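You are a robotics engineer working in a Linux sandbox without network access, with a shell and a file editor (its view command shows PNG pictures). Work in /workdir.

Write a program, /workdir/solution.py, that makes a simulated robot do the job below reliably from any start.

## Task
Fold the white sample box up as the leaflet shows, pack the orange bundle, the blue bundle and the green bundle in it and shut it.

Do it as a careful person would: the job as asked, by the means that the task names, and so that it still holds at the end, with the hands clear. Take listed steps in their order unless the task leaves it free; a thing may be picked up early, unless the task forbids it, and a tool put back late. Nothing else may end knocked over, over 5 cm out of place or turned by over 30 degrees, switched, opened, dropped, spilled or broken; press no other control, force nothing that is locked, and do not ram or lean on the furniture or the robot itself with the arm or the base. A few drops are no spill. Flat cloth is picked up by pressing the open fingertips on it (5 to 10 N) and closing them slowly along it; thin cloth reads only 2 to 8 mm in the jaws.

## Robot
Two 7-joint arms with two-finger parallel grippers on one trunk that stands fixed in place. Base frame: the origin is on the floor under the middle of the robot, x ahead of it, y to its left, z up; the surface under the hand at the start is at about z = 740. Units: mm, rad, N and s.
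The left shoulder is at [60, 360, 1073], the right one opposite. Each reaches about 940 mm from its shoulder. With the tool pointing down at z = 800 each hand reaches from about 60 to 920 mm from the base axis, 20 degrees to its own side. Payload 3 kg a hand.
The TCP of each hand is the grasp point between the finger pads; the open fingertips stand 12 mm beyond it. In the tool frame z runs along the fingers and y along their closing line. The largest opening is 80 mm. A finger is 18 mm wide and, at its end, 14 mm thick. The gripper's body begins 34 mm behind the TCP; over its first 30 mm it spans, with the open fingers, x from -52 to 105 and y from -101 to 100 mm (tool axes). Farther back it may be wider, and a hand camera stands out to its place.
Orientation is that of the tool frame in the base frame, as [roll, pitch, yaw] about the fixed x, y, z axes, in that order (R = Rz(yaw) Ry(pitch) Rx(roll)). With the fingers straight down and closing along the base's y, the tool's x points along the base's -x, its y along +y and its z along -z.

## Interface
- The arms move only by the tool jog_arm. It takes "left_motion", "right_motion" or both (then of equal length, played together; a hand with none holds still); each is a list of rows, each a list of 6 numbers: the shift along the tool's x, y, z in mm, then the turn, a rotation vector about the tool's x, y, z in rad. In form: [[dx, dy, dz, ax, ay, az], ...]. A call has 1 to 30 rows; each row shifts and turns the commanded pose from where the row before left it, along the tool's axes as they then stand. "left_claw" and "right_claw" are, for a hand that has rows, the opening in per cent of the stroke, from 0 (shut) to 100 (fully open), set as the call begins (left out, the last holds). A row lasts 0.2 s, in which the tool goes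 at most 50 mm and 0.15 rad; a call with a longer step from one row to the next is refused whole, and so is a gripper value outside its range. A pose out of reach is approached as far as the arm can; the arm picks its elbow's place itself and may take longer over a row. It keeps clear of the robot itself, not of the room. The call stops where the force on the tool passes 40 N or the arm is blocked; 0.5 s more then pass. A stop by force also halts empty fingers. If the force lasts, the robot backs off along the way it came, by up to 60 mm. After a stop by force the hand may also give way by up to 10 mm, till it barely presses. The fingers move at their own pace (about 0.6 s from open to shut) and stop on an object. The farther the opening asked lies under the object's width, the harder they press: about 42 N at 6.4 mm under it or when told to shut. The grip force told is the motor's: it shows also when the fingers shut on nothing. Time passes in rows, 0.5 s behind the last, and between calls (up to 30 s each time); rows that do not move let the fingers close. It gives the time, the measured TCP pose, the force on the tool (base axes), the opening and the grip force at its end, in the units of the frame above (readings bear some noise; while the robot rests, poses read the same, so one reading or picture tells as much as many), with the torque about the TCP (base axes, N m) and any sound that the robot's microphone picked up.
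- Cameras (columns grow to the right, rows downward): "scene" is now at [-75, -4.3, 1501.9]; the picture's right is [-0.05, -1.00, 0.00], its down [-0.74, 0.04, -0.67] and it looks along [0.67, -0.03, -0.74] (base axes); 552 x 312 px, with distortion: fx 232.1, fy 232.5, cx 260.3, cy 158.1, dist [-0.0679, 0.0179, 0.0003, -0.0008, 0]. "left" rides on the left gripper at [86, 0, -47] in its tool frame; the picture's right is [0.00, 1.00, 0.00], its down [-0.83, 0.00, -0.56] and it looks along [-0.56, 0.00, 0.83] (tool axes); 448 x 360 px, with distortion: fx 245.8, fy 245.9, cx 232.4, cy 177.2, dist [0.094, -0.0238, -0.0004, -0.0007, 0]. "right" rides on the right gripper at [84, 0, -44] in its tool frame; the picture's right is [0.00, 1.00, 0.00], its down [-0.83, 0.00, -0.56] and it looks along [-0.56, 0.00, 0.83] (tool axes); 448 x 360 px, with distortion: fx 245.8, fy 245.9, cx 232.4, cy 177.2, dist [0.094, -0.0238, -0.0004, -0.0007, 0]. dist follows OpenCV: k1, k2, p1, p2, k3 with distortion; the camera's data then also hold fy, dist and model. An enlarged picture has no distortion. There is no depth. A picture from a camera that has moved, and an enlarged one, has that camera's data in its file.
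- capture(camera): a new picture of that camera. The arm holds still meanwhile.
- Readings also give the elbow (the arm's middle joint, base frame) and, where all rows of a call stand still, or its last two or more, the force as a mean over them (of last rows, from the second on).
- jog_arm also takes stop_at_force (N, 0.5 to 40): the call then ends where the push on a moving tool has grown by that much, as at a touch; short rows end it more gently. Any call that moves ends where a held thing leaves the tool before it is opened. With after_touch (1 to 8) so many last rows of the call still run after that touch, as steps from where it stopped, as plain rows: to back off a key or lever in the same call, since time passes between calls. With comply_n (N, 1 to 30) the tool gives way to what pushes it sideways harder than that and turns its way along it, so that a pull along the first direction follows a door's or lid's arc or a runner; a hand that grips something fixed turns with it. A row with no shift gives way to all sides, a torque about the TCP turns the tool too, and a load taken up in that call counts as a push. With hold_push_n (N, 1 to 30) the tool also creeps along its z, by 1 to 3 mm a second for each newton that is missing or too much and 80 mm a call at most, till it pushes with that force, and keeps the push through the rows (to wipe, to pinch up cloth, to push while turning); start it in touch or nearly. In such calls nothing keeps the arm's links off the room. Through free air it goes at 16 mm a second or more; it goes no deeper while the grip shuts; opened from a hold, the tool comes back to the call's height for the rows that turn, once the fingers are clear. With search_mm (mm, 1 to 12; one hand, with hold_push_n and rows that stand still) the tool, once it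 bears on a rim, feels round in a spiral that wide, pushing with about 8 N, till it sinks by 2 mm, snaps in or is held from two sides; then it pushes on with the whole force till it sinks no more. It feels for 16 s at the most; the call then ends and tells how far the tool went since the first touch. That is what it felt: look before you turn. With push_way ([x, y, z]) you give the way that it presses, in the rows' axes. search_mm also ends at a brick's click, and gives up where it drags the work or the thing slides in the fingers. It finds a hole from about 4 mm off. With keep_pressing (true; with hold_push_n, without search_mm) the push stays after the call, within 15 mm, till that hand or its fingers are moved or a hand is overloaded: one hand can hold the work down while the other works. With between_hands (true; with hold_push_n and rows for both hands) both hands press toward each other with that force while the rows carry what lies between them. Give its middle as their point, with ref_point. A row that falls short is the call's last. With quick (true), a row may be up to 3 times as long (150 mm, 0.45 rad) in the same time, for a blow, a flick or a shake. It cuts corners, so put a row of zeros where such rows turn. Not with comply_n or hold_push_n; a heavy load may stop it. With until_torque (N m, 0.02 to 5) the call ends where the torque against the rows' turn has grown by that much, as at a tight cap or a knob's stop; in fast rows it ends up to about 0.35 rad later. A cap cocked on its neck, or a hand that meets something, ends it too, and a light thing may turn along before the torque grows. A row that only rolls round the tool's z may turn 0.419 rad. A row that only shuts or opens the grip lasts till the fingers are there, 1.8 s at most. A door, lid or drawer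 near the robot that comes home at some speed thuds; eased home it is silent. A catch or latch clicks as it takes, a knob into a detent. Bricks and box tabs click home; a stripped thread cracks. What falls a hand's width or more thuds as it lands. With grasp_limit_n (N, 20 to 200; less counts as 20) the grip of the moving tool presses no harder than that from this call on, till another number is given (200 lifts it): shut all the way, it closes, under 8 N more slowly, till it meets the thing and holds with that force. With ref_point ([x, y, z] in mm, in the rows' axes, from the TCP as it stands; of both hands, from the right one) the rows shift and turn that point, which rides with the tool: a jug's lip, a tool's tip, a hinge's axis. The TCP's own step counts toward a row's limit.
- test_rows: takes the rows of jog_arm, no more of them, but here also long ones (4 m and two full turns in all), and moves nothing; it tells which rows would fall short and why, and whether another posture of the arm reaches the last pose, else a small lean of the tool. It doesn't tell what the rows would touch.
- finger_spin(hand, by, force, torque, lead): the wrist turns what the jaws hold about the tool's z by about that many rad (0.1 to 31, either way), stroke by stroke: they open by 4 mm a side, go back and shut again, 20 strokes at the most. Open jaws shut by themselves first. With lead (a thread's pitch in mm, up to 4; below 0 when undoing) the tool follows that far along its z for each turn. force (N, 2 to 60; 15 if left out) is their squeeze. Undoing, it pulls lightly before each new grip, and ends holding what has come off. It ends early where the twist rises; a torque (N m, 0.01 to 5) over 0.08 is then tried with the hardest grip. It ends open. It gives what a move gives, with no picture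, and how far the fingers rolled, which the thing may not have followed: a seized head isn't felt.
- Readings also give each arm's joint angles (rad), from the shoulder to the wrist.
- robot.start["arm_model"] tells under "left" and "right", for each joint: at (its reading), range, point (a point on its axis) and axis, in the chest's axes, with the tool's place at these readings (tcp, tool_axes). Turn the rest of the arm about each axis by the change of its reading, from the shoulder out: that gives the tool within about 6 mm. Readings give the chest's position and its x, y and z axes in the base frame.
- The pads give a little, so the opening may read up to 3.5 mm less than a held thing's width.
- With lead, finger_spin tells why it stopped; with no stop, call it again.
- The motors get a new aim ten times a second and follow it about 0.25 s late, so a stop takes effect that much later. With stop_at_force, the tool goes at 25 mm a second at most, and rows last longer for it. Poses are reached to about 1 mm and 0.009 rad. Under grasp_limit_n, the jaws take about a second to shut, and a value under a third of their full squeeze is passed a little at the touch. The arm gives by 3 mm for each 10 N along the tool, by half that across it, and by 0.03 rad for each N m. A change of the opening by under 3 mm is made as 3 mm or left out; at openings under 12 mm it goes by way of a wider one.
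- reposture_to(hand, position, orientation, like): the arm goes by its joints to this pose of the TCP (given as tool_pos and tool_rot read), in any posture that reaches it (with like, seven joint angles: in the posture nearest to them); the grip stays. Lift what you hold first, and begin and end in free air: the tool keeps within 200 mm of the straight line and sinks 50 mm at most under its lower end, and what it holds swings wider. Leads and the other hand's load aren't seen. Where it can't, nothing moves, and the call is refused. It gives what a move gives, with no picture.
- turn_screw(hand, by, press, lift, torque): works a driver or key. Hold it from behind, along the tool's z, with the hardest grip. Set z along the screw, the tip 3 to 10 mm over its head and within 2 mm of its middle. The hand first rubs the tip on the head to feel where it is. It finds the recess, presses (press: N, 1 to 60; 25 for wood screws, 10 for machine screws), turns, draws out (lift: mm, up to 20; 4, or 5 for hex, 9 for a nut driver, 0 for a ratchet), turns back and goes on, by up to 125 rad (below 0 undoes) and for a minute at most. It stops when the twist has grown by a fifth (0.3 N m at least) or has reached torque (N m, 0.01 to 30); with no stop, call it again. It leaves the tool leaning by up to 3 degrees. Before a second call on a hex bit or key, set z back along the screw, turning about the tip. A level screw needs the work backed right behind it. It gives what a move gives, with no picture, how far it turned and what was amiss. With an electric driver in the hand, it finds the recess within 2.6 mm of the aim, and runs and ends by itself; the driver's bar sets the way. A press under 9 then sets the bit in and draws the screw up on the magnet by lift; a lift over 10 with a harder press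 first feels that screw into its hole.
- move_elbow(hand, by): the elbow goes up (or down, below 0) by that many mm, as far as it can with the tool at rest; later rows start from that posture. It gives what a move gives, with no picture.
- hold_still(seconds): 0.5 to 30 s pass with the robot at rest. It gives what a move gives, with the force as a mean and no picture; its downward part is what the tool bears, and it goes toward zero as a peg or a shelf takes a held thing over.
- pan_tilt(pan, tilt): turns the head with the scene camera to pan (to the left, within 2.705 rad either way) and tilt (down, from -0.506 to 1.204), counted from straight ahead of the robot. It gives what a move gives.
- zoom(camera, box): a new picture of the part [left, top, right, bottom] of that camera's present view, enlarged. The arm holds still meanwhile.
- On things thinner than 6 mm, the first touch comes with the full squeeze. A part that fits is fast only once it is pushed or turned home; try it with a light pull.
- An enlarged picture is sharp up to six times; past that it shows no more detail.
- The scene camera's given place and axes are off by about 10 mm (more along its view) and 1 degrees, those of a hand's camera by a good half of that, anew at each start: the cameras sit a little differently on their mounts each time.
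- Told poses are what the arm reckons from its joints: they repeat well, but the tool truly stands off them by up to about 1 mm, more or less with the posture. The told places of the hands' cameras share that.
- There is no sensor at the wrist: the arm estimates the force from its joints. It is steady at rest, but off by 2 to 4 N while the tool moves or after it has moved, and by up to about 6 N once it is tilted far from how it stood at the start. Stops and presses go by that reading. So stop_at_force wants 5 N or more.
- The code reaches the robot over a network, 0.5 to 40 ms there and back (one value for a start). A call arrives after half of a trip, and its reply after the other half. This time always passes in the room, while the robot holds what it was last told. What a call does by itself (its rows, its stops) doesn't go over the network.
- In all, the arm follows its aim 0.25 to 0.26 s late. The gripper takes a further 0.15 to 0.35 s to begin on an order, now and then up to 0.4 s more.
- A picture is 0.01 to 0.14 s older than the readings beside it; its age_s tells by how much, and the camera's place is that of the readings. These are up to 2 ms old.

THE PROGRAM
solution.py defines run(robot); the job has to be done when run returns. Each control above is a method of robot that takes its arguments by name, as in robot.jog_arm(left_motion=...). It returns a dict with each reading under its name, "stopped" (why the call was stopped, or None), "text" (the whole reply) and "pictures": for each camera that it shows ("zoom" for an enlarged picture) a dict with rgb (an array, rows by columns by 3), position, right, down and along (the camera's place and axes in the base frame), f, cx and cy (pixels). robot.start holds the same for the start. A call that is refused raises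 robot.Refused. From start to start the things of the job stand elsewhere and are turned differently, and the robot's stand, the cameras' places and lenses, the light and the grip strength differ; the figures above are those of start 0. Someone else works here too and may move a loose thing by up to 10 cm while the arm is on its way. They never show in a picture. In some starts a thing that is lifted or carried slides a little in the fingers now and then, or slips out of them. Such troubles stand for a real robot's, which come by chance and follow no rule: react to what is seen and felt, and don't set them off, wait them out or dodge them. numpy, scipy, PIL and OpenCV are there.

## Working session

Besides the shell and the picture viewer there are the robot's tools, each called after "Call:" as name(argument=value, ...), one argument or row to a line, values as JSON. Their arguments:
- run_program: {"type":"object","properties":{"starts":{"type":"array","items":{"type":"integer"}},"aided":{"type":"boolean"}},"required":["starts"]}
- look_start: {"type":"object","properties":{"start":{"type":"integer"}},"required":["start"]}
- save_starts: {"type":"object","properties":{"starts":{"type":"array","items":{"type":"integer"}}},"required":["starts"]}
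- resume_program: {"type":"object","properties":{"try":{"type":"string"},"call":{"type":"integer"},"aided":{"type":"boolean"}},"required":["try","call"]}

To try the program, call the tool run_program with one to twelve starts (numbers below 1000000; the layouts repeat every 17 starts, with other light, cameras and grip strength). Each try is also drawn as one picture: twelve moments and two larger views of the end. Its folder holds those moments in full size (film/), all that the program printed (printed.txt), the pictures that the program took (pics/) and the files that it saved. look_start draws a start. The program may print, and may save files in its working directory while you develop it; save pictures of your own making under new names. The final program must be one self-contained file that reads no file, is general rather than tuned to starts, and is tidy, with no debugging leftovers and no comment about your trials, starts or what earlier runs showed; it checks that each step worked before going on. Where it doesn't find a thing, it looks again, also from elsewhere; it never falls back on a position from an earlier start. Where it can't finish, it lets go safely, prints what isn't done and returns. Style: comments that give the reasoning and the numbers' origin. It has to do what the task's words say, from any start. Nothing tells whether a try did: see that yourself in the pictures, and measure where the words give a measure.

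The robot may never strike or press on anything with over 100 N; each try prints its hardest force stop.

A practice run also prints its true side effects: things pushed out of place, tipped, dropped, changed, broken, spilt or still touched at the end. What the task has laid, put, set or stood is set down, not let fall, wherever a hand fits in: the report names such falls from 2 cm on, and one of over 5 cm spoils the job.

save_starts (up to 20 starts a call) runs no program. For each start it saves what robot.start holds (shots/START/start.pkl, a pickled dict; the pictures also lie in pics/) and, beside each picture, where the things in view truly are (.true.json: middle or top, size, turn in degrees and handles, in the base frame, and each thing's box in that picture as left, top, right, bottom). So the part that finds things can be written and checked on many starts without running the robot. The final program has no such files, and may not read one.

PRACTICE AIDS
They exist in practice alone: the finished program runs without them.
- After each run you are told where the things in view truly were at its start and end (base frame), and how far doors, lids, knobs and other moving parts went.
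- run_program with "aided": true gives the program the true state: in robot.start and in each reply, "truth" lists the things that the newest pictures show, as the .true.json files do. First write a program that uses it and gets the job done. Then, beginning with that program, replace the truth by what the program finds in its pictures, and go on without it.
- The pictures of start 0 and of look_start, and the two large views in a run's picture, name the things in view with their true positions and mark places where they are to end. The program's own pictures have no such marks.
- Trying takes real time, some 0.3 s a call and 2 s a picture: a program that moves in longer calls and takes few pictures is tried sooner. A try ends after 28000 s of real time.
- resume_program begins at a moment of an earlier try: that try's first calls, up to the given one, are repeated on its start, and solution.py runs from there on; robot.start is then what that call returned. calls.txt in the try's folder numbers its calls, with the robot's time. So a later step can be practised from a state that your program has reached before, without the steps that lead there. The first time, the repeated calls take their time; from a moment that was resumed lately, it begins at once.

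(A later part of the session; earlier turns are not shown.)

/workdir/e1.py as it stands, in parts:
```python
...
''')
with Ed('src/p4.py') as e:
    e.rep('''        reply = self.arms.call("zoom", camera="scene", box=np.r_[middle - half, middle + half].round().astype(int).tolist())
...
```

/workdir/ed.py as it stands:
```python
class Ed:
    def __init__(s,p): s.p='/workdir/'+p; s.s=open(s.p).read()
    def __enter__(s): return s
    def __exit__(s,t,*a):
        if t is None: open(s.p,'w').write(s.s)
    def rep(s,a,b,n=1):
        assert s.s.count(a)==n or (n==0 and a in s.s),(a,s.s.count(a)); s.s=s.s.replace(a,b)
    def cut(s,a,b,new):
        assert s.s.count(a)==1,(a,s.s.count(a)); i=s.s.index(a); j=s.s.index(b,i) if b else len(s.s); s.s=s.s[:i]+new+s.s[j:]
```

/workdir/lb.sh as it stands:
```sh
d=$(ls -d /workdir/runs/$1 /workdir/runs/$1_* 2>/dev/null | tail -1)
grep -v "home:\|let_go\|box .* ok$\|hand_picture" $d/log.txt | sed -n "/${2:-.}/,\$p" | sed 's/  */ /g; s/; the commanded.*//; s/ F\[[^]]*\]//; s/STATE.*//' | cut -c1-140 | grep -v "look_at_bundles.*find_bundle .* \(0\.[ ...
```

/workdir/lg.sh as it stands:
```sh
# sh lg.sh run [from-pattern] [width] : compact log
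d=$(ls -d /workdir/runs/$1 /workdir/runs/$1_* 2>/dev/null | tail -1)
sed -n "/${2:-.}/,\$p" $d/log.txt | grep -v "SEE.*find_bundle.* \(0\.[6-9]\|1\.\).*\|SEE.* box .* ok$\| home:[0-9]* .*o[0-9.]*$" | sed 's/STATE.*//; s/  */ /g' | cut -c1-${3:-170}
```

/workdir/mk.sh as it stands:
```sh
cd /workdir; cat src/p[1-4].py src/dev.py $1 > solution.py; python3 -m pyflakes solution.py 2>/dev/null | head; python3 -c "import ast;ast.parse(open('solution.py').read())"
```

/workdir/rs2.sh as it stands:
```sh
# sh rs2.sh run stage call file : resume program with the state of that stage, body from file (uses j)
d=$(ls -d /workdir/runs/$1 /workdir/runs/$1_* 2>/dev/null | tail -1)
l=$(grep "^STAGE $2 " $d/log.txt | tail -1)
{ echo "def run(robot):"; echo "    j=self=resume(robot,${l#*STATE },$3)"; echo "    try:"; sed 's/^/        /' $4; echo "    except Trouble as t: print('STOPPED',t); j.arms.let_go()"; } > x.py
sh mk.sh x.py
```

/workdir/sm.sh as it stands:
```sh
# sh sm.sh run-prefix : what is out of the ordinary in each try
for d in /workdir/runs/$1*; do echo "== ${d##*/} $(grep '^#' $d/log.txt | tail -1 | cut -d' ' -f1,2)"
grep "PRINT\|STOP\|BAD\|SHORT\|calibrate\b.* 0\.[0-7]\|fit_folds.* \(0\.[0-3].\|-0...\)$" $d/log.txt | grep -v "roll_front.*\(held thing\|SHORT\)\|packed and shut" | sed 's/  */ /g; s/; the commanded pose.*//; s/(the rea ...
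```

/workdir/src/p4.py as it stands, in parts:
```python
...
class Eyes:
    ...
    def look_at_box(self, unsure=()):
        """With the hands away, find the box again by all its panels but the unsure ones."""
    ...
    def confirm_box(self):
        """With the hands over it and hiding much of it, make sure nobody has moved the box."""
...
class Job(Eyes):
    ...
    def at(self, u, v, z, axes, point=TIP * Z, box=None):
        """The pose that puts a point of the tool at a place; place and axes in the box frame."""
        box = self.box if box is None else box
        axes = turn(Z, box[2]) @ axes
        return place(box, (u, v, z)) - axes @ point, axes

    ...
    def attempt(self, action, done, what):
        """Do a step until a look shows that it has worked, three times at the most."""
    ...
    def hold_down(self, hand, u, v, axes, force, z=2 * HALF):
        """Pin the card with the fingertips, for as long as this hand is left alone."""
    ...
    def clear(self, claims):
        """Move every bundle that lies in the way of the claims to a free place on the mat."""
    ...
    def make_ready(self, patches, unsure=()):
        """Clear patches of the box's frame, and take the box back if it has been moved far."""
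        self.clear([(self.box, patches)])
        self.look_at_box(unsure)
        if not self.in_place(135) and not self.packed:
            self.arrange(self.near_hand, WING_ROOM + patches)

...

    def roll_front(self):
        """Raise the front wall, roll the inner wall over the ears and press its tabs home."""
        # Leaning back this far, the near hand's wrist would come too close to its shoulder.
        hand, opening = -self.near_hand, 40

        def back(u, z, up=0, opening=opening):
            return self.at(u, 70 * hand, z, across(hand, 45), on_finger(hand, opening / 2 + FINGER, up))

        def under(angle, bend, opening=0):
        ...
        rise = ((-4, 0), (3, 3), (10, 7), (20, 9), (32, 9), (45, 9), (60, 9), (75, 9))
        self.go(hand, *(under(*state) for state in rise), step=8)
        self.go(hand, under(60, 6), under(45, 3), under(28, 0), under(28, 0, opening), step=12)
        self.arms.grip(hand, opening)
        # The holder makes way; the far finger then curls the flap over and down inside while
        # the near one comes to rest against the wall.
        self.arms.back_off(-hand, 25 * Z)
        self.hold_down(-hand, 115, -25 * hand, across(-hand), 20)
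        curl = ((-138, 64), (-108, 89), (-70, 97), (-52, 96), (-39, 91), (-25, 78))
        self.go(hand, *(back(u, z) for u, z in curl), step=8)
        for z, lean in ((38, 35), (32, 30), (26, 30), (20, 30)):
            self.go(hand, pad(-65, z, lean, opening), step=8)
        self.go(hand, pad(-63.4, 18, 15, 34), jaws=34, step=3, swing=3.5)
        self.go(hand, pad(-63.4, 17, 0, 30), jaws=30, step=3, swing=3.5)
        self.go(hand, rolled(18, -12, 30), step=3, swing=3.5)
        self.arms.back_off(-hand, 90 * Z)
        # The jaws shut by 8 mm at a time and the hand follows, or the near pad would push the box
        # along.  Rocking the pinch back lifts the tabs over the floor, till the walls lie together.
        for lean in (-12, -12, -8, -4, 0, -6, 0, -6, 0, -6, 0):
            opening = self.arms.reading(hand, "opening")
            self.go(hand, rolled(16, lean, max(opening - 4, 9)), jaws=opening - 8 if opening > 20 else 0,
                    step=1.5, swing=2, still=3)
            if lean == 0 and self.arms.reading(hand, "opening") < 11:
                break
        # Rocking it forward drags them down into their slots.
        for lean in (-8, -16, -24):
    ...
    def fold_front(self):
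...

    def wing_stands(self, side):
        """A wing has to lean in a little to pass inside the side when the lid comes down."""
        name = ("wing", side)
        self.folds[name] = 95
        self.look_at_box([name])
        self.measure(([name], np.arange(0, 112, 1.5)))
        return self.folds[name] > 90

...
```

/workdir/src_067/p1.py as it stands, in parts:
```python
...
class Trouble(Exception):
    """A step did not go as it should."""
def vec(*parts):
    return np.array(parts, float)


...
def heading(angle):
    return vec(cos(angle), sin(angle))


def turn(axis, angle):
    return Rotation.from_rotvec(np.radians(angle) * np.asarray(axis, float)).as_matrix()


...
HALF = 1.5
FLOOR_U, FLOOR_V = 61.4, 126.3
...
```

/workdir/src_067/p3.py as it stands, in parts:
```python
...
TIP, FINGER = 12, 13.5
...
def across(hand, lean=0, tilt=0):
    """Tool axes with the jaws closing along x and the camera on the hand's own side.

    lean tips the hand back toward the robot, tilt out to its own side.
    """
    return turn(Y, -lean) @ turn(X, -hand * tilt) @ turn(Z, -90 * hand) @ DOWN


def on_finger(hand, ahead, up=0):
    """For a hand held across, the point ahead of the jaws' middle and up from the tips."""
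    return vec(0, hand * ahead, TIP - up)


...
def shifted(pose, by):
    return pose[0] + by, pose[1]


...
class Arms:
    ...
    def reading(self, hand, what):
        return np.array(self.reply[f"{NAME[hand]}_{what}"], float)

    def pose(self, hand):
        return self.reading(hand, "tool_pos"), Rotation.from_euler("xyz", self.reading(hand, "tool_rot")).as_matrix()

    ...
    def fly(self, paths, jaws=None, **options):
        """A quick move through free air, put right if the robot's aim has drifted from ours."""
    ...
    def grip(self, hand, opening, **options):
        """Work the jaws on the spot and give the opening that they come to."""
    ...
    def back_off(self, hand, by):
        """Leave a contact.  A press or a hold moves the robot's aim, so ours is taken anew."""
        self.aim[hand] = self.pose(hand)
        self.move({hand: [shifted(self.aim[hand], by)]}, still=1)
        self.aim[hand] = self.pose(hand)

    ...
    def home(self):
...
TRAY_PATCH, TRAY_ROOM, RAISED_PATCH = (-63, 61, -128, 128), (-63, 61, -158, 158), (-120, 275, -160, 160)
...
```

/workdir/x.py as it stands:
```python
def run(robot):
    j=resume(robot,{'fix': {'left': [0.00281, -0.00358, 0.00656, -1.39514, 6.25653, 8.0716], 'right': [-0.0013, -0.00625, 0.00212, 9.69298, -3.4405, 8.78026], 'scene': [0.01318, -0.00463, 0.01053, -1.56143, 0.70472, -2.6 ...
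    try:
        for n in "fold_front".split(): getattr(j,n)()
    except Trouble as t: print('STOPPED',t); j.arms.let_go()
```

```bash
cd /workdir && grep -H "passed its limit" runs/05[4-9]*/log.txt runs/06*/log.txt | grep -v PRINT | sed 's/runs\///; s/\/log.txt//; s/  */ /g; s/the force on the tool passed its limit//; s/(the read.*//' | cut -c1-230; grep -h "passed its limit" runs/067*/printed.txt | cut -c1-140
```

```text
054_start11:#203 t341 roll_front:1251 l F[-4 1 4] d[ 4.6 -0.9 5. ] o24.0 box=(530,-119,0,1) BW=0.6 IW=80.5 WT=83.0 STOP stopped in row 3 (right hand):  at 40 N 
055_start10:#359 t564 tuck_in:1415 r F[0 1 1] d[ 13.5 -30.3 32.4] o61.6 box=(531,99,8,0) or=(541,101,751,-83,0) bl=(545,102,767,97,0) gr=(543,102,783,-83,0) TK=42.8 RW=104.3 LID=17.0 RB=89.9 RS=90.1 STOP stopped in row 11 (right h
062_start9:#422 t663 raise_lid:1491 r F[1 0 0] d[-32.8 -0.4 64.6] o2.7 box=(542,-11,0,0) or=(544,-11,751,-89,0) bl=(512,-11,765,90,12) gr=(512,-11,781,-90,12) RW=98.1 TK=44.3 FW=90.0 LID=48.4 LB=86.3 RB=86.5 BW=6.0 LW=95.1 STOP st
063_start12:#201 t348 roll_front:1321 r F[-4 -1 4] d[-1.9 0.3 6.3] o11.3 box=(532,44,1,1) BW=0.7 IW=109.1 FW=90.4 WT=71.0 RB=85.3 STOP stopped in row 4 (left hand):  at 40 N 
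063_start15:#220 t362 roll_front:1321 l F[ 1 -1 5] d[-1.3 0.4 6.3] o11.1 box=(532,-114,0,1) BW=1.0 IW=109.1 FW=90.4 WT=71.0 RW=0.5 STOP stopped in row 4 (right hand):  at 40 N 
While trying to lock the front wall: stopped in row 4 (right hand): the force on the tool passed its limit at 40 N (the readings are from af
While trying to lock the front wall: stopped in row 2 (right hand): the force on the tool passed its limit at 40 N (the readings are from af
While trying to lock the front wall: stopped in row 22 (left hand): the force on the tool passed its limit at 52 N (the readings are from af
While trying to lock the front wall: stopped in row 22 (left hand): the force on the tool passed its limit at 44 N (the readings are from af
While trying to fold the tuck: stopped in row 6 (left hand): the force on the tool passed its limit at 40 N (the readings are from after the
```

```bash
cd /workdir && grep -n "" runs/067_start1006/calls.txt | sed -n 270,330p | cut -d: -f2 | tr '\n' ';' ; echo; sh lg.sh 068_start1006 "lift_tuck" 200 | head -20
```

```text
270 432.6 s jog_arm;271 432.6 s zoom;272 434.8 s jog_arm;273 436.9 s jog_arm;274 437.6 s jog_arm;275 438.3 s jog_arm;276 439.8 s jog_arm;277 441.9 s jog_arm;278 443.2 s jog_arm;279 446.1 s jog_arm;280 448.2 s jog_arm;281 456.7 s hold_still;282 460.1 s jog_arm;283 461.4 s jog_arm;284 464.4 s jog_arm;285 464.4 s zoom;286 464.5 s zoom;287 465.4 s jog_arm;288 465.4 s zoom;289 465.8 s zoom;290 466.2 s zoom;291 466.6 s zoom;292 466.8 s zoom;293 470.9 s jog_arm;294 471.6 s jog_arm;295 473.7 s jog_arm;296 475.0 s jog_arm;297 475.0 s zoom;298 477.2 s jog_arm;299 479.3 s jog_arm;300 480.0 s jog_arm;301 480.8 s jog_arm;302 482.4 s jog_arm;303 483.9 s jog_arm;304 485.2 s jog_arm;305 486.4 s jog_arm;306 488.6 s jog_arm;307 489.9 s jog_arm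;308 491.1 s jog_arm;309 493.8 s jog_arm;310 493.8 s zoom;311 493.8 s zoom;312 494.6 s jog_arm;313 494.6 s zoom;314 494.9 s zoom;315 495.4 s zoom;316 495.8 s zoom;317 496.0 s zoom;318 499.3 s jog_arm;319 501.4 s jog_arm;320 502.8 s jog_arm;321 502.8 s zoom;322 504.3 s jog_arm;323 506.4 s jog_arm;324 507.3 s jog_arm;325 508.0 s jog_arm;326 509.7 s jog_arm;327 511.9 s jog_arm;328 514.1 s jog_arm;329 517.0 s jog_arm;330 518.1 s jog_arm;
#296 t476 lift_tuck:1422 l F[-1 0 -1] d[2.8 0.4 0.1] o80.0 r F[-1 -3 0] d[ 0.2 -1.3 -0.3] o79.6
#297 t477 lift_tuck:1422 l F[-1 1 -1] d[ 0.2 1. -0.3] o80.0
#298 t479 hold_down:980 l F[-2 2 8] d[-0.6 0.8 4. ] o80.0
#299 t480 hold_down:982 l F[-9 8 30] d[-0.2 0.5 3.7] o80.0 box=(528,-111,0,0)
#301 t483 lift_edge:998 r F[-2 -2 0] d[-0.1 -1.5 -0.9] o79.6
#302 t485 lift_edge:1000 r F[-4 -3 6] d[ 0.6 -1.7 2.7] o79.0 box=(528,-112,0,0)
#303 t486 lift_edge:1002 r F[ 1 -2 -1] d[ 0. -1.7 0.3] o79.6
#304 t486 lift_edge:1004 r F[-3 -2 3] d[ 0.5 -0.7 1.2] o78.8
#305 t488 lift_edge:1005 r F[18 -4 -1] d[ 6.3 -3.3 1.5] o80.2 box=(526,-110,-1,0) TK=0.6
#306 t490 lift_edge:1006 r F[ 1 -2 0] d[-0.2 -0.1 -1.1] o79.6 TK=13.4
#307 t492 lift_edge:1010 r F[-1 -3 0] d[-0.2 0.3 -0.2] o79.6 box=(526,-111,-1,0)
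#308 t495 lift_edge:1011 r F[6 0 0] d[ 2.2 -0.2 2. ] o80.0 TK=57.3
#309 t496 lift_tuck:1429 r F[ 3 -2 0] d[1.4 0.1 0.3] o80.0 TK=89.6
#310 t497 lift_tuck:1430 hold_still
#311 t500 lift_tuck:1431 r F[ 0 -3 -1] d[ 0.4 -0.1 -0.5] o79.6 TK=46.5
#312 t501 lift_tuck:1432 l F[-1 0 -2] d[ 0.5 1.6 -16.6] o80.0 box=(526,-110,-1,0)
 SEE measure:898 fit_folds TK 50.0(46.5) 0.94
 SEE measure:898 fit_folds TK 50.0(46.5) 0.94
STAGE pack call 315 
 way_in ('orange', 1) (0, np.float64(25.173728357466644))
```

```bash
cd /workdir && python3 - <<'E'
from ed import Ed
with Ed('src/p4.py') as e:
    e.rep("""        curl = ((-138, 64), (-108, 89), (-70, 97), (-52, 96), (-39, 91), (-25, 78))
        self.go(hand, *(back(u, z) for u, z in curl), step=8)
""","""        curl = ((-138, 64), (-108, 89), (-70, 97), (-52, 96), (-39, 91), (-25, 78))
        if self.folds.get("wall top"):
            # A flap that is curled already won't draw the wall up, so the near finger has to.
            curl = ((-138, 70), curl[-1])
        self.go(hand, *(back(u, z) for u, z in curl), step=8)
        self.folds.update({"front wall": 50, "wall top": 55, "inner wall": 60})
""")
    e.rep("""        self.arms.back_off(-hand, 90 * Z)
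        # The jaws shut by 8 mm at a time and the hand follows, or the near pad would push the box
        # along.  Rocking""","""        # From here on the box has to be free to follow the pinch; it would make a holder judder.
        self.arms.back_off(-hand, 90 * Z)
        # The jaws shut by 8 mm at a time and the hand follows, or the near pad would push the box
        # along.  Rocking""")
E
cat > b.py <<'E'
cnt=[0]; o=j.go
def go(hand,*p,**k):
    if sys._getframe(1).f_code.co_name=='roll_front':
        if k.get('step')==1.5:
            cnt[0]+=1
            if cnt[0]==3: raise Trouble('induced')
    return o(hand,*p,**k)
j.go=go
j.fold_front()
E
sh rs2.sh 068_start1001 fold_front 197 b.py
```

```text
(no output)
```

Call:
resume_program(
  try="068_start1001",
  call=197,
  aided=true,
)

```text
start 1001: the program ran to its end; ended at 444 s after 79 calls; force stops 0; side effects: none; picture: runs/071_start1001/film.png
truly, at the start (base frame, mm): white sample box middle [591.0, -148.0, 741.0], turned -83.0 degrees; orange bundle middle [624.0, 118.0, 748.0], turned 5.0 degrees; white sample box inside top [593.0, -148.0, 743.0], turned -83.0 degrees; blue bundle middle [582.0, -363.0, 748.0], turned -2.0 degrees; green bundle middle [611.0, 210.0, 748.0], turned -1.0 degrees; wire staple middle [550.0, -455.0, 757.0], turned -90.0 degrees; black thumb nut middle [670.0, 308.0, 747.0], turned -90.0 degrees; white sample box right front ear middle [523.0, -311.0, 741.0], turned to -0.0 degrees (shut 90.0, open 0.0); wire staple middle [595.0, -455.0, 757.0], turned -90.0 degrees; black thumb nut middle [600.0, 308.0, 747.0], turned -90.0 degrees; black thumb nut middle [740.0, 308.0, 747.0], turned -90.0 degrees; white sample box right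 side middle [610.0, -300.0, 741.0], turned to 0.0 degrees (shut 90.0, open 0.0); wire staple middle [640.0, -455.0, 757.0], turned -90.0 degrees; clamp bar middle [670.0, 365.0, 744.0], turned 0.0 degrees; white sample box left back ear middle [660.0, 14.0, 741.0], turned to 0.0 degrees (shut 90.0, open 0.0); white sample box right back ear middle [697.0, -289.0, 741.0], turned to 0.0 degrees (shut 90.0, open 0.0)
truly, at the end (base frame, mm): white sample box middle [529.0, -115.0, 742.0], turned -89.0 degrees; orange bundle middle [624.0, 118.0, 748.0], turned 5.0 degrees; white sample box inside top [531.0, -115.0, 743.0], turned -89.0 degrees; blue bundle middle [588.0, -371.0, 748.0], turned 0.0 degrees; green bundle middle [611.0, 210.0, 748.0], turned -1.0 degrees; wire staple middle [550.0, -455.0, 757.0], turned -90.0 degrees; scrap tray middle [490.0, 410.0, 752.0], turned -90.0 degrees; wire staple middle [595.0, -455.0, 757.0], turned -90.0 degrees; wire staple middle [640.0, -455.0, 757.0], turned -90.0 degrees; white sample box right side middle [531.0, -241.0, 768.0], turned to 90.8 degrees (shut 90.0, open 0.0); black thumb nut middle [600.0, 308.0, 747.0], turned -90.0 degrees; white sample box right front ear middle [472.0, -213.0, 768.0], turned to 89.6 degrees (shut 90.0, open 0.0); clamp bar middle [670.0, 365.0, 744.0], turned 0.0 degrees; long squeegee middle [663.0, 540.0, 768.0], turned -90.0 degrees; black thumb nut middle [670.0, 308.0, 747.0], turned -90.0 degrees; white sample box right back ear middle [591.0, -211.0, 768.0], turned to 85.5 degrees (shut 90.0, open 0.0)
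truly, parts that move: white sample box right front ear turns from 90 (shut) to 0 (open) degrees: -0 at the start, -0 to 90 on the way, 89.6 at the end; white sample box right side turns from 90 (shut) to 0 (open) degrees: 0 at the start, 0 to 90.8 on the way, 90.8 at the end; white sample box left back ear turns from 90 (shut) to 0 (open) degrees: 0 at the start, 0 to 86.5 on the way, 86.3 at the end; white sample box right back ear turns from 90 (shut) to 0 (open) degrees: 0 at the start, 0 to 85.9 on the way, 85.5 at the end; white sample box back wall turns from 90 (shut) to 0 (open) degrees: -0 at the start, -0 to 3.2 on the way, 0.1 at the end; white sample box inner wall turns from 90 (shut) to 0 (open) degrees: -0 at the start, -0 to 110.6 on the way, 96.4 at the end; white sample box lid turns from 90 (shut) to 0 (open) degrees: 0 at the start, -0.1 to 0.2 on the way, -0.1 at the end; white sample box wall top turns from 90 (shut) to 0 (open) degrees: -0 at the start, -0 to 98.4 on the way, 82.8 at the end
While trying to lock the front wall: induced
```

```bash
cd /workdir && sh lg.sh 071 "^#22[4-9]" 200
```

```text
#224 t364 roll_front:1358 l F[4 2 7] d[ 2.9 -0.2 2.4] o30.1 r F[-4 -5 20] d[1.2 0.8 3. ] o79.4 LF=90.5 IW=58.7
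#225 t366 roll_front:1360 r F[ 1 -1 1] d[-1.3 -0.3 -8.8] o79.4 box=(527,-114,0,0) LF=90.0 RF=90.0
#226 t368 roll_front:1365 l F[-2 3 11] d[ 1.4 -0.5 3.9] o24.2 box=(528,-114,0,0) IW=83.0 WT=81.5 RS=90.6
#227 t370 roll_front:1365 l F[1 1 2] d[ 2.1 -0.4 3.5] o16.6 box=(531,-114,0,0) IW=108.4 FW=89.8 WT=69.9 STOP stopped in row 5 (left hand): the held thing left the tool; the commanded pose is now the m
#228 t371 roll_front:1365 l F[0 1 1] d[-0.1 0.1 0.3] o16.6 box=(529,-114,0,0)
PRINT While trying to lock the front wall: induced
#229 t373 let_go:679 l F[0 0 0] d[0.1 0. 0. ] o32.6
#230 t374 let_go:680 l F[1 0 0] d[-0.2 -0.4 0.4] o32.6
#231 t375 let_go:681 l F[0 1 1] d[-0.3 0. 0. ] o32.6
#232 t376 let_go:679 r F[ 1 -1 2] d[0. 0. 0.] o79.4
#233 t378 let_go:680 r F[ 0 -1 -2] d[ 0. -0.4 0.1] o79.4
#234 t379 let_go:681 r F[-1 0 0] d[-0.5 0.8 0. ] o79.4
#243 t389 roll_front:1336 l F[ 1 -3 1] d[ 0.5 0.9 -1. ] o0.0 r F[-1 -1 1] d[ 1. 0.9 -0.4] o79.4
#244 t391 hold_down:980 r F[-3 -1 10] d[1.2 0.9 3.1] o79.4 box=(530,-114,0,0)
#245 t392 hold_down:982 r F[-7 -4 25] d[1.2 1. 3. ] o79.4
#247 t393 roll_front:1339 l F[ 0 0 -1] d[ 0.3 -0. -0.9] o0.0 r F[-7 -4 25] d[1.3 1. 3. ] o79.4
#248 t399 roll_front:1341 l F[2 0 0] d[ 0.7 0.7 -0.3] o0.0 r F[-6 -3 24] d[1.4 1.1 3. ] o79.4
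#249 t402 roll_front:1342 l F[ 2 -1 1] d[ 0.3 0.4 -0.4] o0.0 r F[-7 -4 25] d[1.4 1.1 3. ] o79.4
#250 t404 roll_front:1343 l F[ 2 -1 1] d[-0. 0.4 -0.2] o40.0 r F[-6 -3 24] d[1.5 1.1 3. ] o79.4
#251 t405 roll_front:1346 r F[1 0 1] d[-0.4 -0.9 -9.3] o79.4 IW=107.9
#252 t407 hold_down:980 r F[-4 -1 9] d[0. 0.3 3.2] o79.6
#253 t408 hold_down:982 r F[-7 -3 20] d[0. 0.3 3.1] o79.6
#254 t413 roll_front:1352 l F[ 2 -1 -1] d[-0.3 0.5 0.9] o40.0 r F[-6 -3 20] d[0.2 0.4 3.1] o79.6 box=(530,-113,0,0)
#255 t414 roll_front:1355 l F[ 1 -1 1] d[-0.3 0.3 1.2] o40.0 r F[-6 -2 20] d[0.2 0.5 3.1] o79.6
#256 t415 roll_front:1355 l F[1 0 0] d[-0.3 0.2 0.8] o40.0 r F[-6 -2 20] d[0.2 0.5 3.1] o79.6
#257 t416 roll_front:1355 l F[ 0 -1 0] d[-0.2 1.2 0.1] o40.0 r F[-6 -2 19] d[0.2 0.5 3.1] o79.6
#258 t416 roll_front:1355 l F[ 0 -2 0] d[-0.5 1.2 0.3] o40.0 r F[-6 -3 20] d[0.3 0.5 3.1] o79.6
#259 t418 roll_front:1356 l F[ 0 -1 1] d[-0.6 0.6 0.2] o34.0 r F[-6 -2 20] d[0.3 0.5 3.1] o79.6
#260 t419 roll_front:1357 l F[1 1 1] d[-0.1 0.6 0.8] o30.0 r F[-6 -2 20] d[0.3 0.6 3.1] o79.6 IW=107.4
#261 t421 roll_front:1358 l F[1 0 0] d[-0.8 0.6 0.5] o30.0 r F[-6 -2 20] d[0.4 0.6 3.1] o79.6
#262 t422 roll_front:1360 r F[-1 -2 0] d[-0.9 0.4 -7.2] o79.4
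#263 t424 roll_front:1365 l F[1 0 1] d[-0.3 0.8 0.7] o22.0 box=(532,-114,0,0)
#264 t426 roll_front:1365 l F[1 1 3] d[0.4 0.4 2.9] o11.2 box=(532,-114,0,2) FW=90.4 IW=110.6 BW=1.6 STOP stopped in row 5 (left hand): the held thing left the tool; the commanded pose is now the meas
#265 t426 roll_front:1365 l F[0 2 6] d[0.6 0.1 2.1] o11.8 box=(532,-114,0,1) IW=107.9 WT=72.3
#266 t428 roll_front:1365 l F[1 2 2] d[-0.3 -0.1 0.3] o10.7 box=(527,-114,0,1) BW=1.1
#267 t430 roll_front:1365 l F[0 1 3] d[-0.5 0.3 0.7] o9.2 box=(527,-114,0,2) BW=1.6
#268 t431 roll_front:1365 l F[ 1 0 -1] d[ 0.4 0.2 -0.1] o9.1 box=(529,-114,0,1) IW=110.4 WT=69.7 BW=0.3
#269 t433 roll_front:1371 l F[2 2 4] d[ 1.3 -0.2 3.6] o9.8 box=(528,-114,0,3) IW=105.2 WT=75.1 BW=2.8
#270 t434 roll_front:1371 l F[1 3 8] d[ 2.1 -0.3 4.2] o12.0 box=(528,-115,0,3) IW=99.2 WT=81.3 HEARD click, click
#271 t436 roll_front:1371 l F[ 2 2 10] d[ 2.2 -0.6 4. ] o14.8 IW=96.8 WT=83.7
#272 t438 roll_front:1372 l F[1 0 0] d[ 2.5 -1.6 6.8] o36.0 box=(529,-115,1,0) FW=89.5 WT=82.8 BW=0.1 SHORT left row 1 (row 1: the arm can't take that pose from this posture; short by 0.0 mm and 0.07 
#273 t440 roll_front:1374 l F[ 0 -1 -1] d[-2.3 2.3 -7. ] o36.0
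```

```bash
cd /workdir && ls runs/067_start1001/pics | grep png | tail -32 | tr '\n' ' '; cat mont.py
```

```text
211_zoom.png 213_zoom.png 214_zoom.png 215_zoom.png 216_zoom.png 218_zoom.png 219_zoom.png 220_zoom.png 221_zoom.png 225_zoom.png 232_zoom.png 234_zoom.png 235_zoom.png 236_zoom.png 237_zoom.png 238_zoom.png 243_zoom.png 271_zoom.png 273_zoom.png 274_zoom.png 275_zoom.png 276_zoom.png 277_zoom.png 282_zoom.png 300_zoom.png 302_zoom.png 303_zoom.png 304_zoom.png 305_zoom.png 306_zoom.png 311_zoom.png 329_zoom.png import sys
from PIL import Image
def mont(files,out,cols=2,scale=1.0):
    ims=[Image.open(f).convert('RGB') if isinstance(f,str) else f for f in files]
    ims=[i.resize((int(i.width*scale),int(i.height*scale)),Image.LANCZOS) for i in ims]
    w=max(i.width for i in ims);h=max(i.height for i in ims)
    rows=(len(ims)+cols-1)//cols
    M=Image.new('RGB',(w*cols,h*rows))
    for k,i in enumerate(ims): M.paste(i,((k%cols)*w,(k//cols)*h))
    M.save(out)
if __name__=='__main__':
    mont(sys.argv[4:],sys.argv[1],int(sys.argv[2]),float(sys.argv[3]))
```

```bash
cd /workdir && P=runs/067_start1001/pics; python3 mont.py v/a.png 2 0.9 $P/271_zoom.png $P/282_zoom.png $P/300_zoom.png $P/329_zoom.png
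```

```text
(no output)
```

View /workdir/v/a.png

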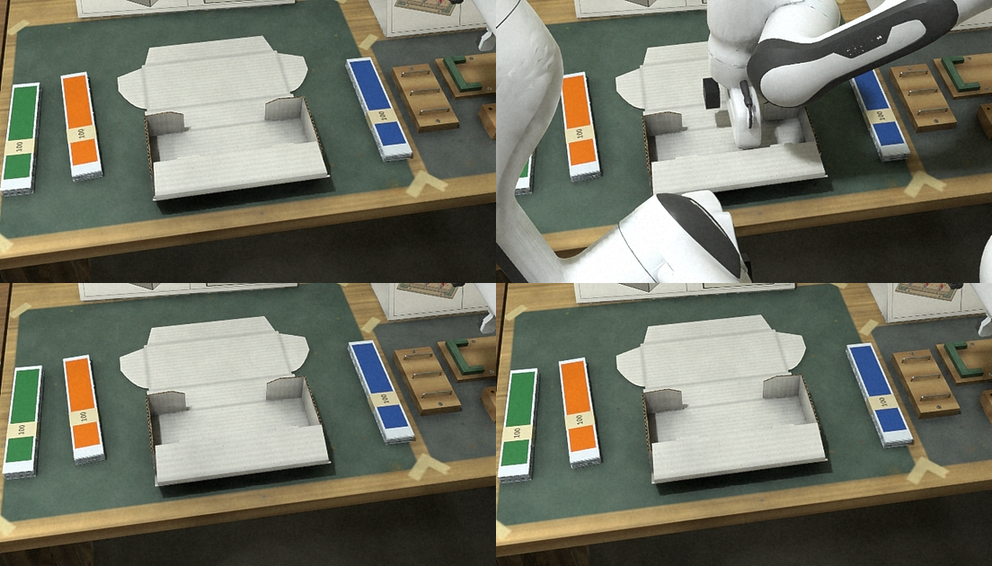

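```bash
cd /workdir && cat > b.py <<'E'
cnt=[0]; o=j.go
def go(hand,*p,**k):
    if sys._getframe(1).f_code.co_name=='roll_front':
        if k.get('step')==1.5:
            cnt[0]+=1
            if cnt[0] in (1,3): raise Trouble('induced')
    return o(hand,*p,**k)
j.go=go
j.fold_front()
E
sh rs2.sh 068_start1001 fold_front 197 b.py
```

```text
(no output)
```

Call:
resume_program(
  try="068_start1001",
  call=197,
  aided=true,
)

```text
start 1001: the program ran to its end; ended at 400 s after 48 calls; force stops 0; side effects: none; picture: runs/072_start1001/film.png
truly, at the start (base frame, mm): white sample box middle [591.0, -148.0, 741.0], turned -83.0 degrees; orange bundle middle [624.0, 118.0, 748.0], turned 5.0 degrees; white sample box inside top [593.0, -148.0, 743.0], turned -83.0 degrees; blue bundle middle [582.0, -363.0, 748.0], turned -2.0 degrees; green bundle middle [611.0, 210.0, 748.0], turned -1.0 degrees; wire staple middle [550.0, -455.0, 757.0], turned -90.0 degrees; black thumb nut middle [670.0, 308.0, 747.0], turned -90.0 degrees; white sample box right front ear middle [523.0, -311.0, 741.0], turned to -0.0 degrees (shut 90.0, open 0.0); wire staple middle [595.0, -455.0, 757.0], turned -90.0 degrees; black thumb nut middle [600.0, 308.0, 747.0], turned -90.0 degrees; black thumb nut middle [740.0, 308.0, 747.0], turned -90.0 degrees; white sample box right side middle [610.0, -300.0, 741.0], turned to 0.0 degrees (shut 90.0, open 0.0); wire staple middle [640.0, -455.0, 757.0], turned -90.0 degrees; clamp bar middle [670.0, 365.0, 744.0], turned 0.0 degrees; white sample box left back ear middle [660.0, 14.0, 741.0], turned to 0.0 degrees (shut 90.0, open 0.0); white sample box right back ear middle [697.0, -289.0, 741.0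], turned to 0.0 degrees (shut 90.0, open 0.0)
truly, at the end (base frame, mm): white sample box middle [508.0, 10.0, 752.0], turned -105.0 degrees; orange bundle middle [624.0, 118.0, 748.0], turned 5.0 degrees; white sample box inside top [510.0, 10.0, 754.0], turned -105.0 degrees; blue bundle middle [588.0, -371.0, 748.0], turned 0.0 degrees; green bundle middle [611.0, 210.0, 748.0], turned -1.0 degrees; wire staple middle [550.0, -455.0, 757.0], turned -90.0 degrees; scrap tray middle [490.0, 410.0, 752.0], turned -90.0 degrees; wire staple middle [595.0, -455.0, 757.0], turned -90.0 degrees; wire staple middle [640.0, -455.0, 757.0], turned -90.0 degrees; black thumb nut middle [600.0, 308.0, 747.0], turned -90.0 degrees; clamp bar middle [670.0, 365.0, 744.0], turned 0.0 degrees; long squeegee middle [663.0, 540.0, 768.0], turned -90.0 degrees; black thumb nut middle [670.0, 308.0, 747.0], turned -90.0 degrees; notched rail middle [520.0, -655.0, 753.0], turned -90.0 degrees; new rubber middle [484.0, 675.0, 744.0], turned -90.0 degrees; white sample box left side middle [541.0, 130.0, 788.0], turned to 89.8 degrees (shut 90.0, open 0.0)
truly, parts that move: white sample box right front ear turns from 90 (shut) to 0 (open) degrees: -0 at the start, -0 to 89.5 on the way, 87.7 at the end; white sample box right side turns from 90 (shut) to 0 (open) degrees: 0 at the start, 0 to 90.6 on the way, 90.6 at the end; white sample box left back ear turns from 90 (shut) to 0 (open) degrees: 0 at the start, 0 to 86.5 on the way, 86.1 at the end; white sample box right back ear turns from 90 (shut) to 0 (open) degrees: 0 at the start, 0 to 85.9 on the way, 85.3 at the end; white sample box back wall turns from 90 (shut) to 0 (open) degrees: -0 at the start, -0.2 to 3.5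 on the way, -0.2 at the end; white sample box inner wall turns from 90 (shut) to 0 (open) degrees: -0 at the start, -0 to 58.9 on the way, 30.3 at the end; white sample box lid turns from 90 (shut) to 0 (open) degrees: 0 at the start, 0 to 2.9 on the way, 2.6 at the end; white sample box wall top turns from 90 (shut) to 0 (open) degrees: -0 at the start, -0 to 98.4 on the way, 56.3 at the end
While trying to lock the front wall: induced
STOPPED the box is not to be seen
```

```bash
cd /workdir && sh lg.sh 072 "^#22[4-9]" 200 | sed 's/ r F\[[^]]*\] d\[[^]]*\] o79..//' | grep -v hold_down
```

```text
#224 t365 roll_front:1358 l F[4 2 6] d[ 3.2 -0.5 1.9] o30.4 LF=90.2 IW=58.9
#225 t366 roll_front:1360 box=(527,-114,0,0) RS=90.5
PRINT While trying to lock the front wall: induced
#226 t369 let_go:679 l F[1 1 3] d[ 0.6 -0.2 1.1] o46.6 box=(525,-113,0,0) LF=89.5 IW=50.2 FW=88.5 WT=96.2 RF=89.5
#227 t370 let_go:680 l F[2 1 0] d[-2.1 0.4 -3.8] o46.3 box=(524,-113,0,14) IW=44.7 WT=84.9 FW=86.3 BW=3.5 LID=2.9
#228 t372 let_go:681 l F[0 1 0] d[ 0.3 -0.4 0. ] o46.3 box=(516,-113,1,24) IW=42.7 WT=80.0 FW=84.0
#229 t373 let_go:679 box=(516,-113,0,24)
#230 t374 let_go:680 WT=79.5
#231 t376 let_go:681 FW=83.5
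#232 t379 home:686 l F[0 1 1] d[ 0.6 -0.6 0.2] o46.0 box=(508,10,-15,4) LS=89.8
 SEE look_at_box box [524. 21.5 -20.3] 0.42 err [15.5 11. -5.3] BAD
 SEE look_at_box box [523.7 21.3 339.7] 0.44 err [15.2 10.8 -5.3] BAD
#237 t385 hand_picture:802 l F[0 0 0] d[ 0.2 -0.1 -0.4] o80.0 IW=30.3 LF=87.1 WT=56.3 FW=50.5 BW=-0.2
 SEE look_at_box box [523.8 21.2 339.7] 0.42 err [15.3 10.7 -5.3] BAD
#242 t396 hand_picture:802 RB=85.3 RW=1.5 RF=87.7
 SEE look_at_box box [523.6 21.1 339.8] 0.42 err [15.1 10.6 -5.2] BAD
PRINT STOPPED the box is not to be seen
```

```bash
cd /workdir && python3 - <<'E'
from ed import Ed
s=open('src/p4.py').read()
a=s.index('    def roll_front(self):'); b=s.index('    def wing_stands')
new='''    def curl_front(self, hand):
        """Raise the front wall and curl its flap over the ears, which leaves it between the jaws."""
        def back(u, z, up=0, opening=40):
            return self.at(u, 70 * hand, z, across(hand, 45), on_finger(hand, opening / 2 + FINGER, up))

        def under(angle, bend, opening=0):
            """The far finger's back under the flap's end, with its upper creases bent by bend."""
            way = heading(180 - angle - bend)
            end = (vec(-FLOOR_U, HALF) + 52.9 * heading(180 - angle) + 7 * heading(180 - angle - bend / 2)
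                   + 53.4 * way + HALF * heading(270 - angle - bend))
            return back(*end, 12, opening) if angle + bend < 45 else back(*(end - 12 * way), 0, opening)

        # First break the lowest crease alone: it bears the most while the flap is long.
        # The robot's own stand leaves no more room than this behind the flap.
        before = shifted(under(-4, 0), -19 * turn(Z, self.box[2])[:, 0])
        holder_way = [self.at(66, -v * hand, z, across(-hand)) for v, z in ((200, 150), (25, 90), (25, 25))]
        own_way = [self.at(-30, 120 * hand, 130, across(hand)), shifted(before, 110 * Z), shifted(before, 60 * Z)]
        self.arms.fly({-hand: holder_way, hand: own_way}, {-hand: 80, hand: 0})
        self.hold_down(-hand, 66, -25 * hand, across(-hand), 25)
        self.confirm_box()
        self.go(hand, before)
        rise = ((-4, 0), (3, 3), (10, 7), (20, 9), (32, 9), (45, 9), (60, 9), (75, 9))
        self.go(hand, *(under(*state) for state in rise), step=8)
        self.go(hand, under(60, 6), under(45, 3), under(28, 0), under(28, 0, 40), step=12)
        self.arms.grip(hand, 40)
        # The holder makes way; the far finger then curls the flap over while the near one
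        # comes to rest against the wall.
        self.arms.back_off(-hand, 25 * Z)
        self.hold_down(-hand, 115, -25 * hand, across(-hand), 20)
        curl = ((-138, 64), (-108, 89), (-70, 97), (-52, 96), (-39, 91), (-25, 78))
        if self.folds.get("wall top"):
            # A flap that is curled already won't draw the wall up, so the near finger has to.
            curl = ((-138, 70), curl[-1])
        self.go(hand, *(back(u, z) for u, z in curl), step=8)
        self.folds.update({"front wall": 50, "wall top": 55, "inner wall": 60})

    def lock_front(self, hand):
        """Roll the inner wall down inside and press its tabs home."""
        def pad(u, z, lean, opening, up=0):
            """The near finger's pad on the outside of the front wall."""
            return self.at(u, 70 * hand, z + up, across(hand, lean), on_finger(hand, -opening / 2, up))

        def rolled(z, lean, opening):
            return pad(-63.2, z, lean, opening, 15.5)

        try:
            self.go(hand, *(pad(-65, z, lean, 40) for z, lean in ((38, 35), (32, 30), (26, 30), (20, 30))), step=4)
            self.go(hand, pad(-63.4, 18, 15, 34), jaws=34, step=3, swing=3.5)
            self.go(hand, pad(-63.4, 17, 0, 30), rolled(18, -12, 30), jaws=30, step=3, swing=3.5)
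            # From here on the box has to be free to follow the pinch; a holder would judder on it.
            self.arms.back_off(-hand, 90 * Z)
            # The jaws shut by 8 mm at a time and the hand follows, so that the near pad stays put.
            # Rocking the pinch back lifts the tabs over the floor, till the walls lie together.
            for lean in (-12, -12, -8, -4, 0, -6, 0, -6, 0, -6, 0):
                opening = self.arms.reading(hand, "opening")
                self.go(hand, rolled(16, lean, max(opening - 4, 9)), jaws=opening - 8 if opening > 20 else 0,
                        step=1.5, swing=2, still=3)
                if lean == 0 and self.arms.reading(hand, "opening") < 11:
                    break
            # Rocking it forward drags them down into their slots.
            for lean in (-8, -16, -24):
                self.go(hand, rolled(16, lean, self.arms.reading(hand, "opening")), step=1, swing=2, still=1)
        finally:
            self.arms.grip(hand, 36)
            self.arms.aim[hand] = self.arms.pose(hand)
            self.go(hand, rolled(20, 0, 30))
            # An inner wall that isn't locked is a spring, and would wedge the box between the fingers.
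            self.arms.grip(hand, 80)
        self.arms.back_off(hand, 80 * Z)

    def fold_front(self):
        flaps = {"front wall": 90, "wall top": 82, "inner wall": 98, ("ear", 1, -1): 90, ("ear", -1, -1): 90}

        def action():
            self.make_ready([TRAY_PATCH], unsure)
            unsure.extend(flaps)
            # Leaning back this far, the near hand's wrist would come too close to its shoulder.
            hand = -self.near_hand
            self.curl_front(hand)
            self.lock_front(hand)

        def done():
            # Each of the two tabs clicks as it goes home.
            locked = self.arms.heard.count("click") >= 2
            if locked:
                self.folds.update(flaps)
                unsure.clear()
            self.look_at_box(unsure)
            return locked

        self.arms.heard, unsure = "", []
        self.attempt(action, done, "lock the front wall")

'''
open('src/p4.py','w').write(s[:a]+new+s[b:])
E
sed -i 's/roll_front/lock_front/' b.py; sed -i 's/roll_front/\\(curl\\|lock\\)_front/' sm.sh; grep -n "roll_front" *.py | head; sh rs2.sh 068_start1001 fold_front 197 b.py
```

```text
final.py:1309:    def roll_front(self):
final.py:1377:            self.roll_front()
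solution.py:1309:    def roll_front(self):
solution.py:1382:            self.roll_front()
solution.py:1762:            if sys._getframe(1).f_code.co_name=='roll_front':
sw3.py:10:try: j.roll_front()
x.py:6:            if sys._getframe(1).f_code.co_name=='roll_front':
```

Call:
resume_program(
  try="068_start1001",
  call=197,
  aided=true,
)

```text
start 1001: the program ran to its end; ended at 505 s after 110 calls; force stops 0; side effects: none; picture: runs/073_start1001/film.png
truly, at the start (base frame, mm): white sample box middle [591.0, -148.0, 741.0], turned -83.0 degrees; orange bundle middle [624.0, 118.0, 748.0], turned 5.0 degrees; white sample box inside top [593.0, -148.0, 743.0], turned -83.0 degrees; blue bundle middle [582.0, -363.0, 748.0], turned -2.0 degrees; green bundle middle [611.0, 210.0, 748.0], turned -1.0 degrees; wire staple middle [550.0, -455.0, 757.0], turned -90.0 degrees; black thumb nut middle [670.0, 308.0, 747.0], turned -90.0 degrees; white sample box right front ear middle [523.0, -311.0, 741.0], turned to -0.0 degrees (shut 90.0, open 0.0); wire staple middle [595.0, -455.0, 757.0], turned -90.0 degrees; black thumb nut middle [600.0, 308.0, 747.0], turned -90.0 degrees; black thumb nut middle [740.0, 308.0, 747.0], turned -90.0 degrees; white sample box right side middle [610.0, -300.0, 741.0], turned to 0.0 degrees (shut 90.0, open 0.0); wire staple middle [640.0, -455.0, 757.0], turned -90.0 degrees; clamp bar middle [670.0, 365.0, 744.0], turned 0.0 degrees; white sample box left back ear middle [660.0, 14.0, 741.0], turned to 0.0 degrees (shut 90.0, open 0.0); white sample box right back ear middle [697.0, -289.0, 741.0], turned to 0.0 degrees (shut 90.0, open 0.0)
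truly, at the end (base frame, mm): white sample box middle [531.0, -110.0, 742.0], turned -91.0 degrees; orange bundle middle [624.0, 118.0, 748.0], turned 5.0 degrees; white sample box inside top [533.0, -110.0, 743.0], turned -91.0 degrees; blue bundle middle [588.0, -371.0, 748.0], turned 0.0 degrees; green bundle middle [611.0, 210.0, 748.0], turned -1.0 degrees; wire staple middle [550.0, -455.0, 757.0], turned -90.0 degrees; scrap tray middle [490.0, 410.0, 752.0], turned -90.0 degrees; wire staple middle [595.0, -455.0, 757.0], turned -90.0 degrees; wire staple middle [640.0, -455.0, 757.0], turned -90.0 degrees; black thumb nut middle [600.0, 308.0, 747.0], turned -90.0 degrees; white sample box right side middle [530.0, -236.0, 768.0], turned to 90.7 degrees (shut 90.0, open 0.0); clamp bar middle [670.0, 365.0, 744.0], turned 0.0 degrees; white sample box right front ear middle [471.0, -206.0, 768.0], turned to 89.6 degrees (shut 90.0, open 0.0); long squeegee middle [663.0, 540.0, 768.0], turned -90.0 degrees; black thumb nut middle [670.0, 308.0, 747.0], turned -90.0 degrees; white sample box right back ear middle [590.0, -207.0, 768.0], turned to 85.5 degrees (shut 90.0, open 0.0)
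truly, parts that move: white sample box right front ear turns from 90 (shut) to 0 (open) degrees: -0 at the start, -0 to 90 on the way, 89.6 at the end; white sample box right side turns from 90 (shut) to 0 (open) degrees: 0 at the start, 0 to 90.7 on the way, 90.7 at the end; white sample box left back ear turns from 90 (shut) to 0 (open) degrees: 0 at the start, 0 to 86.5 on the way, 86.3 at the end; white sample box right back ear turns from 90 (shut) to 0 (open) degrees: 0 at the start, 0 to 85.9 on the way, 85.5 at the end; white sample box back wall turns from 90 (shut) to 0 (open) degrees: -0 at the start, -0.3 to 2.6 on the way, -0.1 at the end; white sample box inner wall turns from 90 (shut) to 0 (open) degrees: -0 at the start, -0 to 111.5 on the way, 96.3 at the end; white sample box lid turns from 90 (shut) to 0 (open) degrees: 0 at the start, 0 to 0.1 on the way, 0.1 at the end; white sample box wall top turns from 90 (shut) to 0 (open) degrees: -0 at the start, -0 to 98.6 on the way, 82.8 at the end
While trying to lock the front wall: induced
While trying to lock the front wall: induced
```

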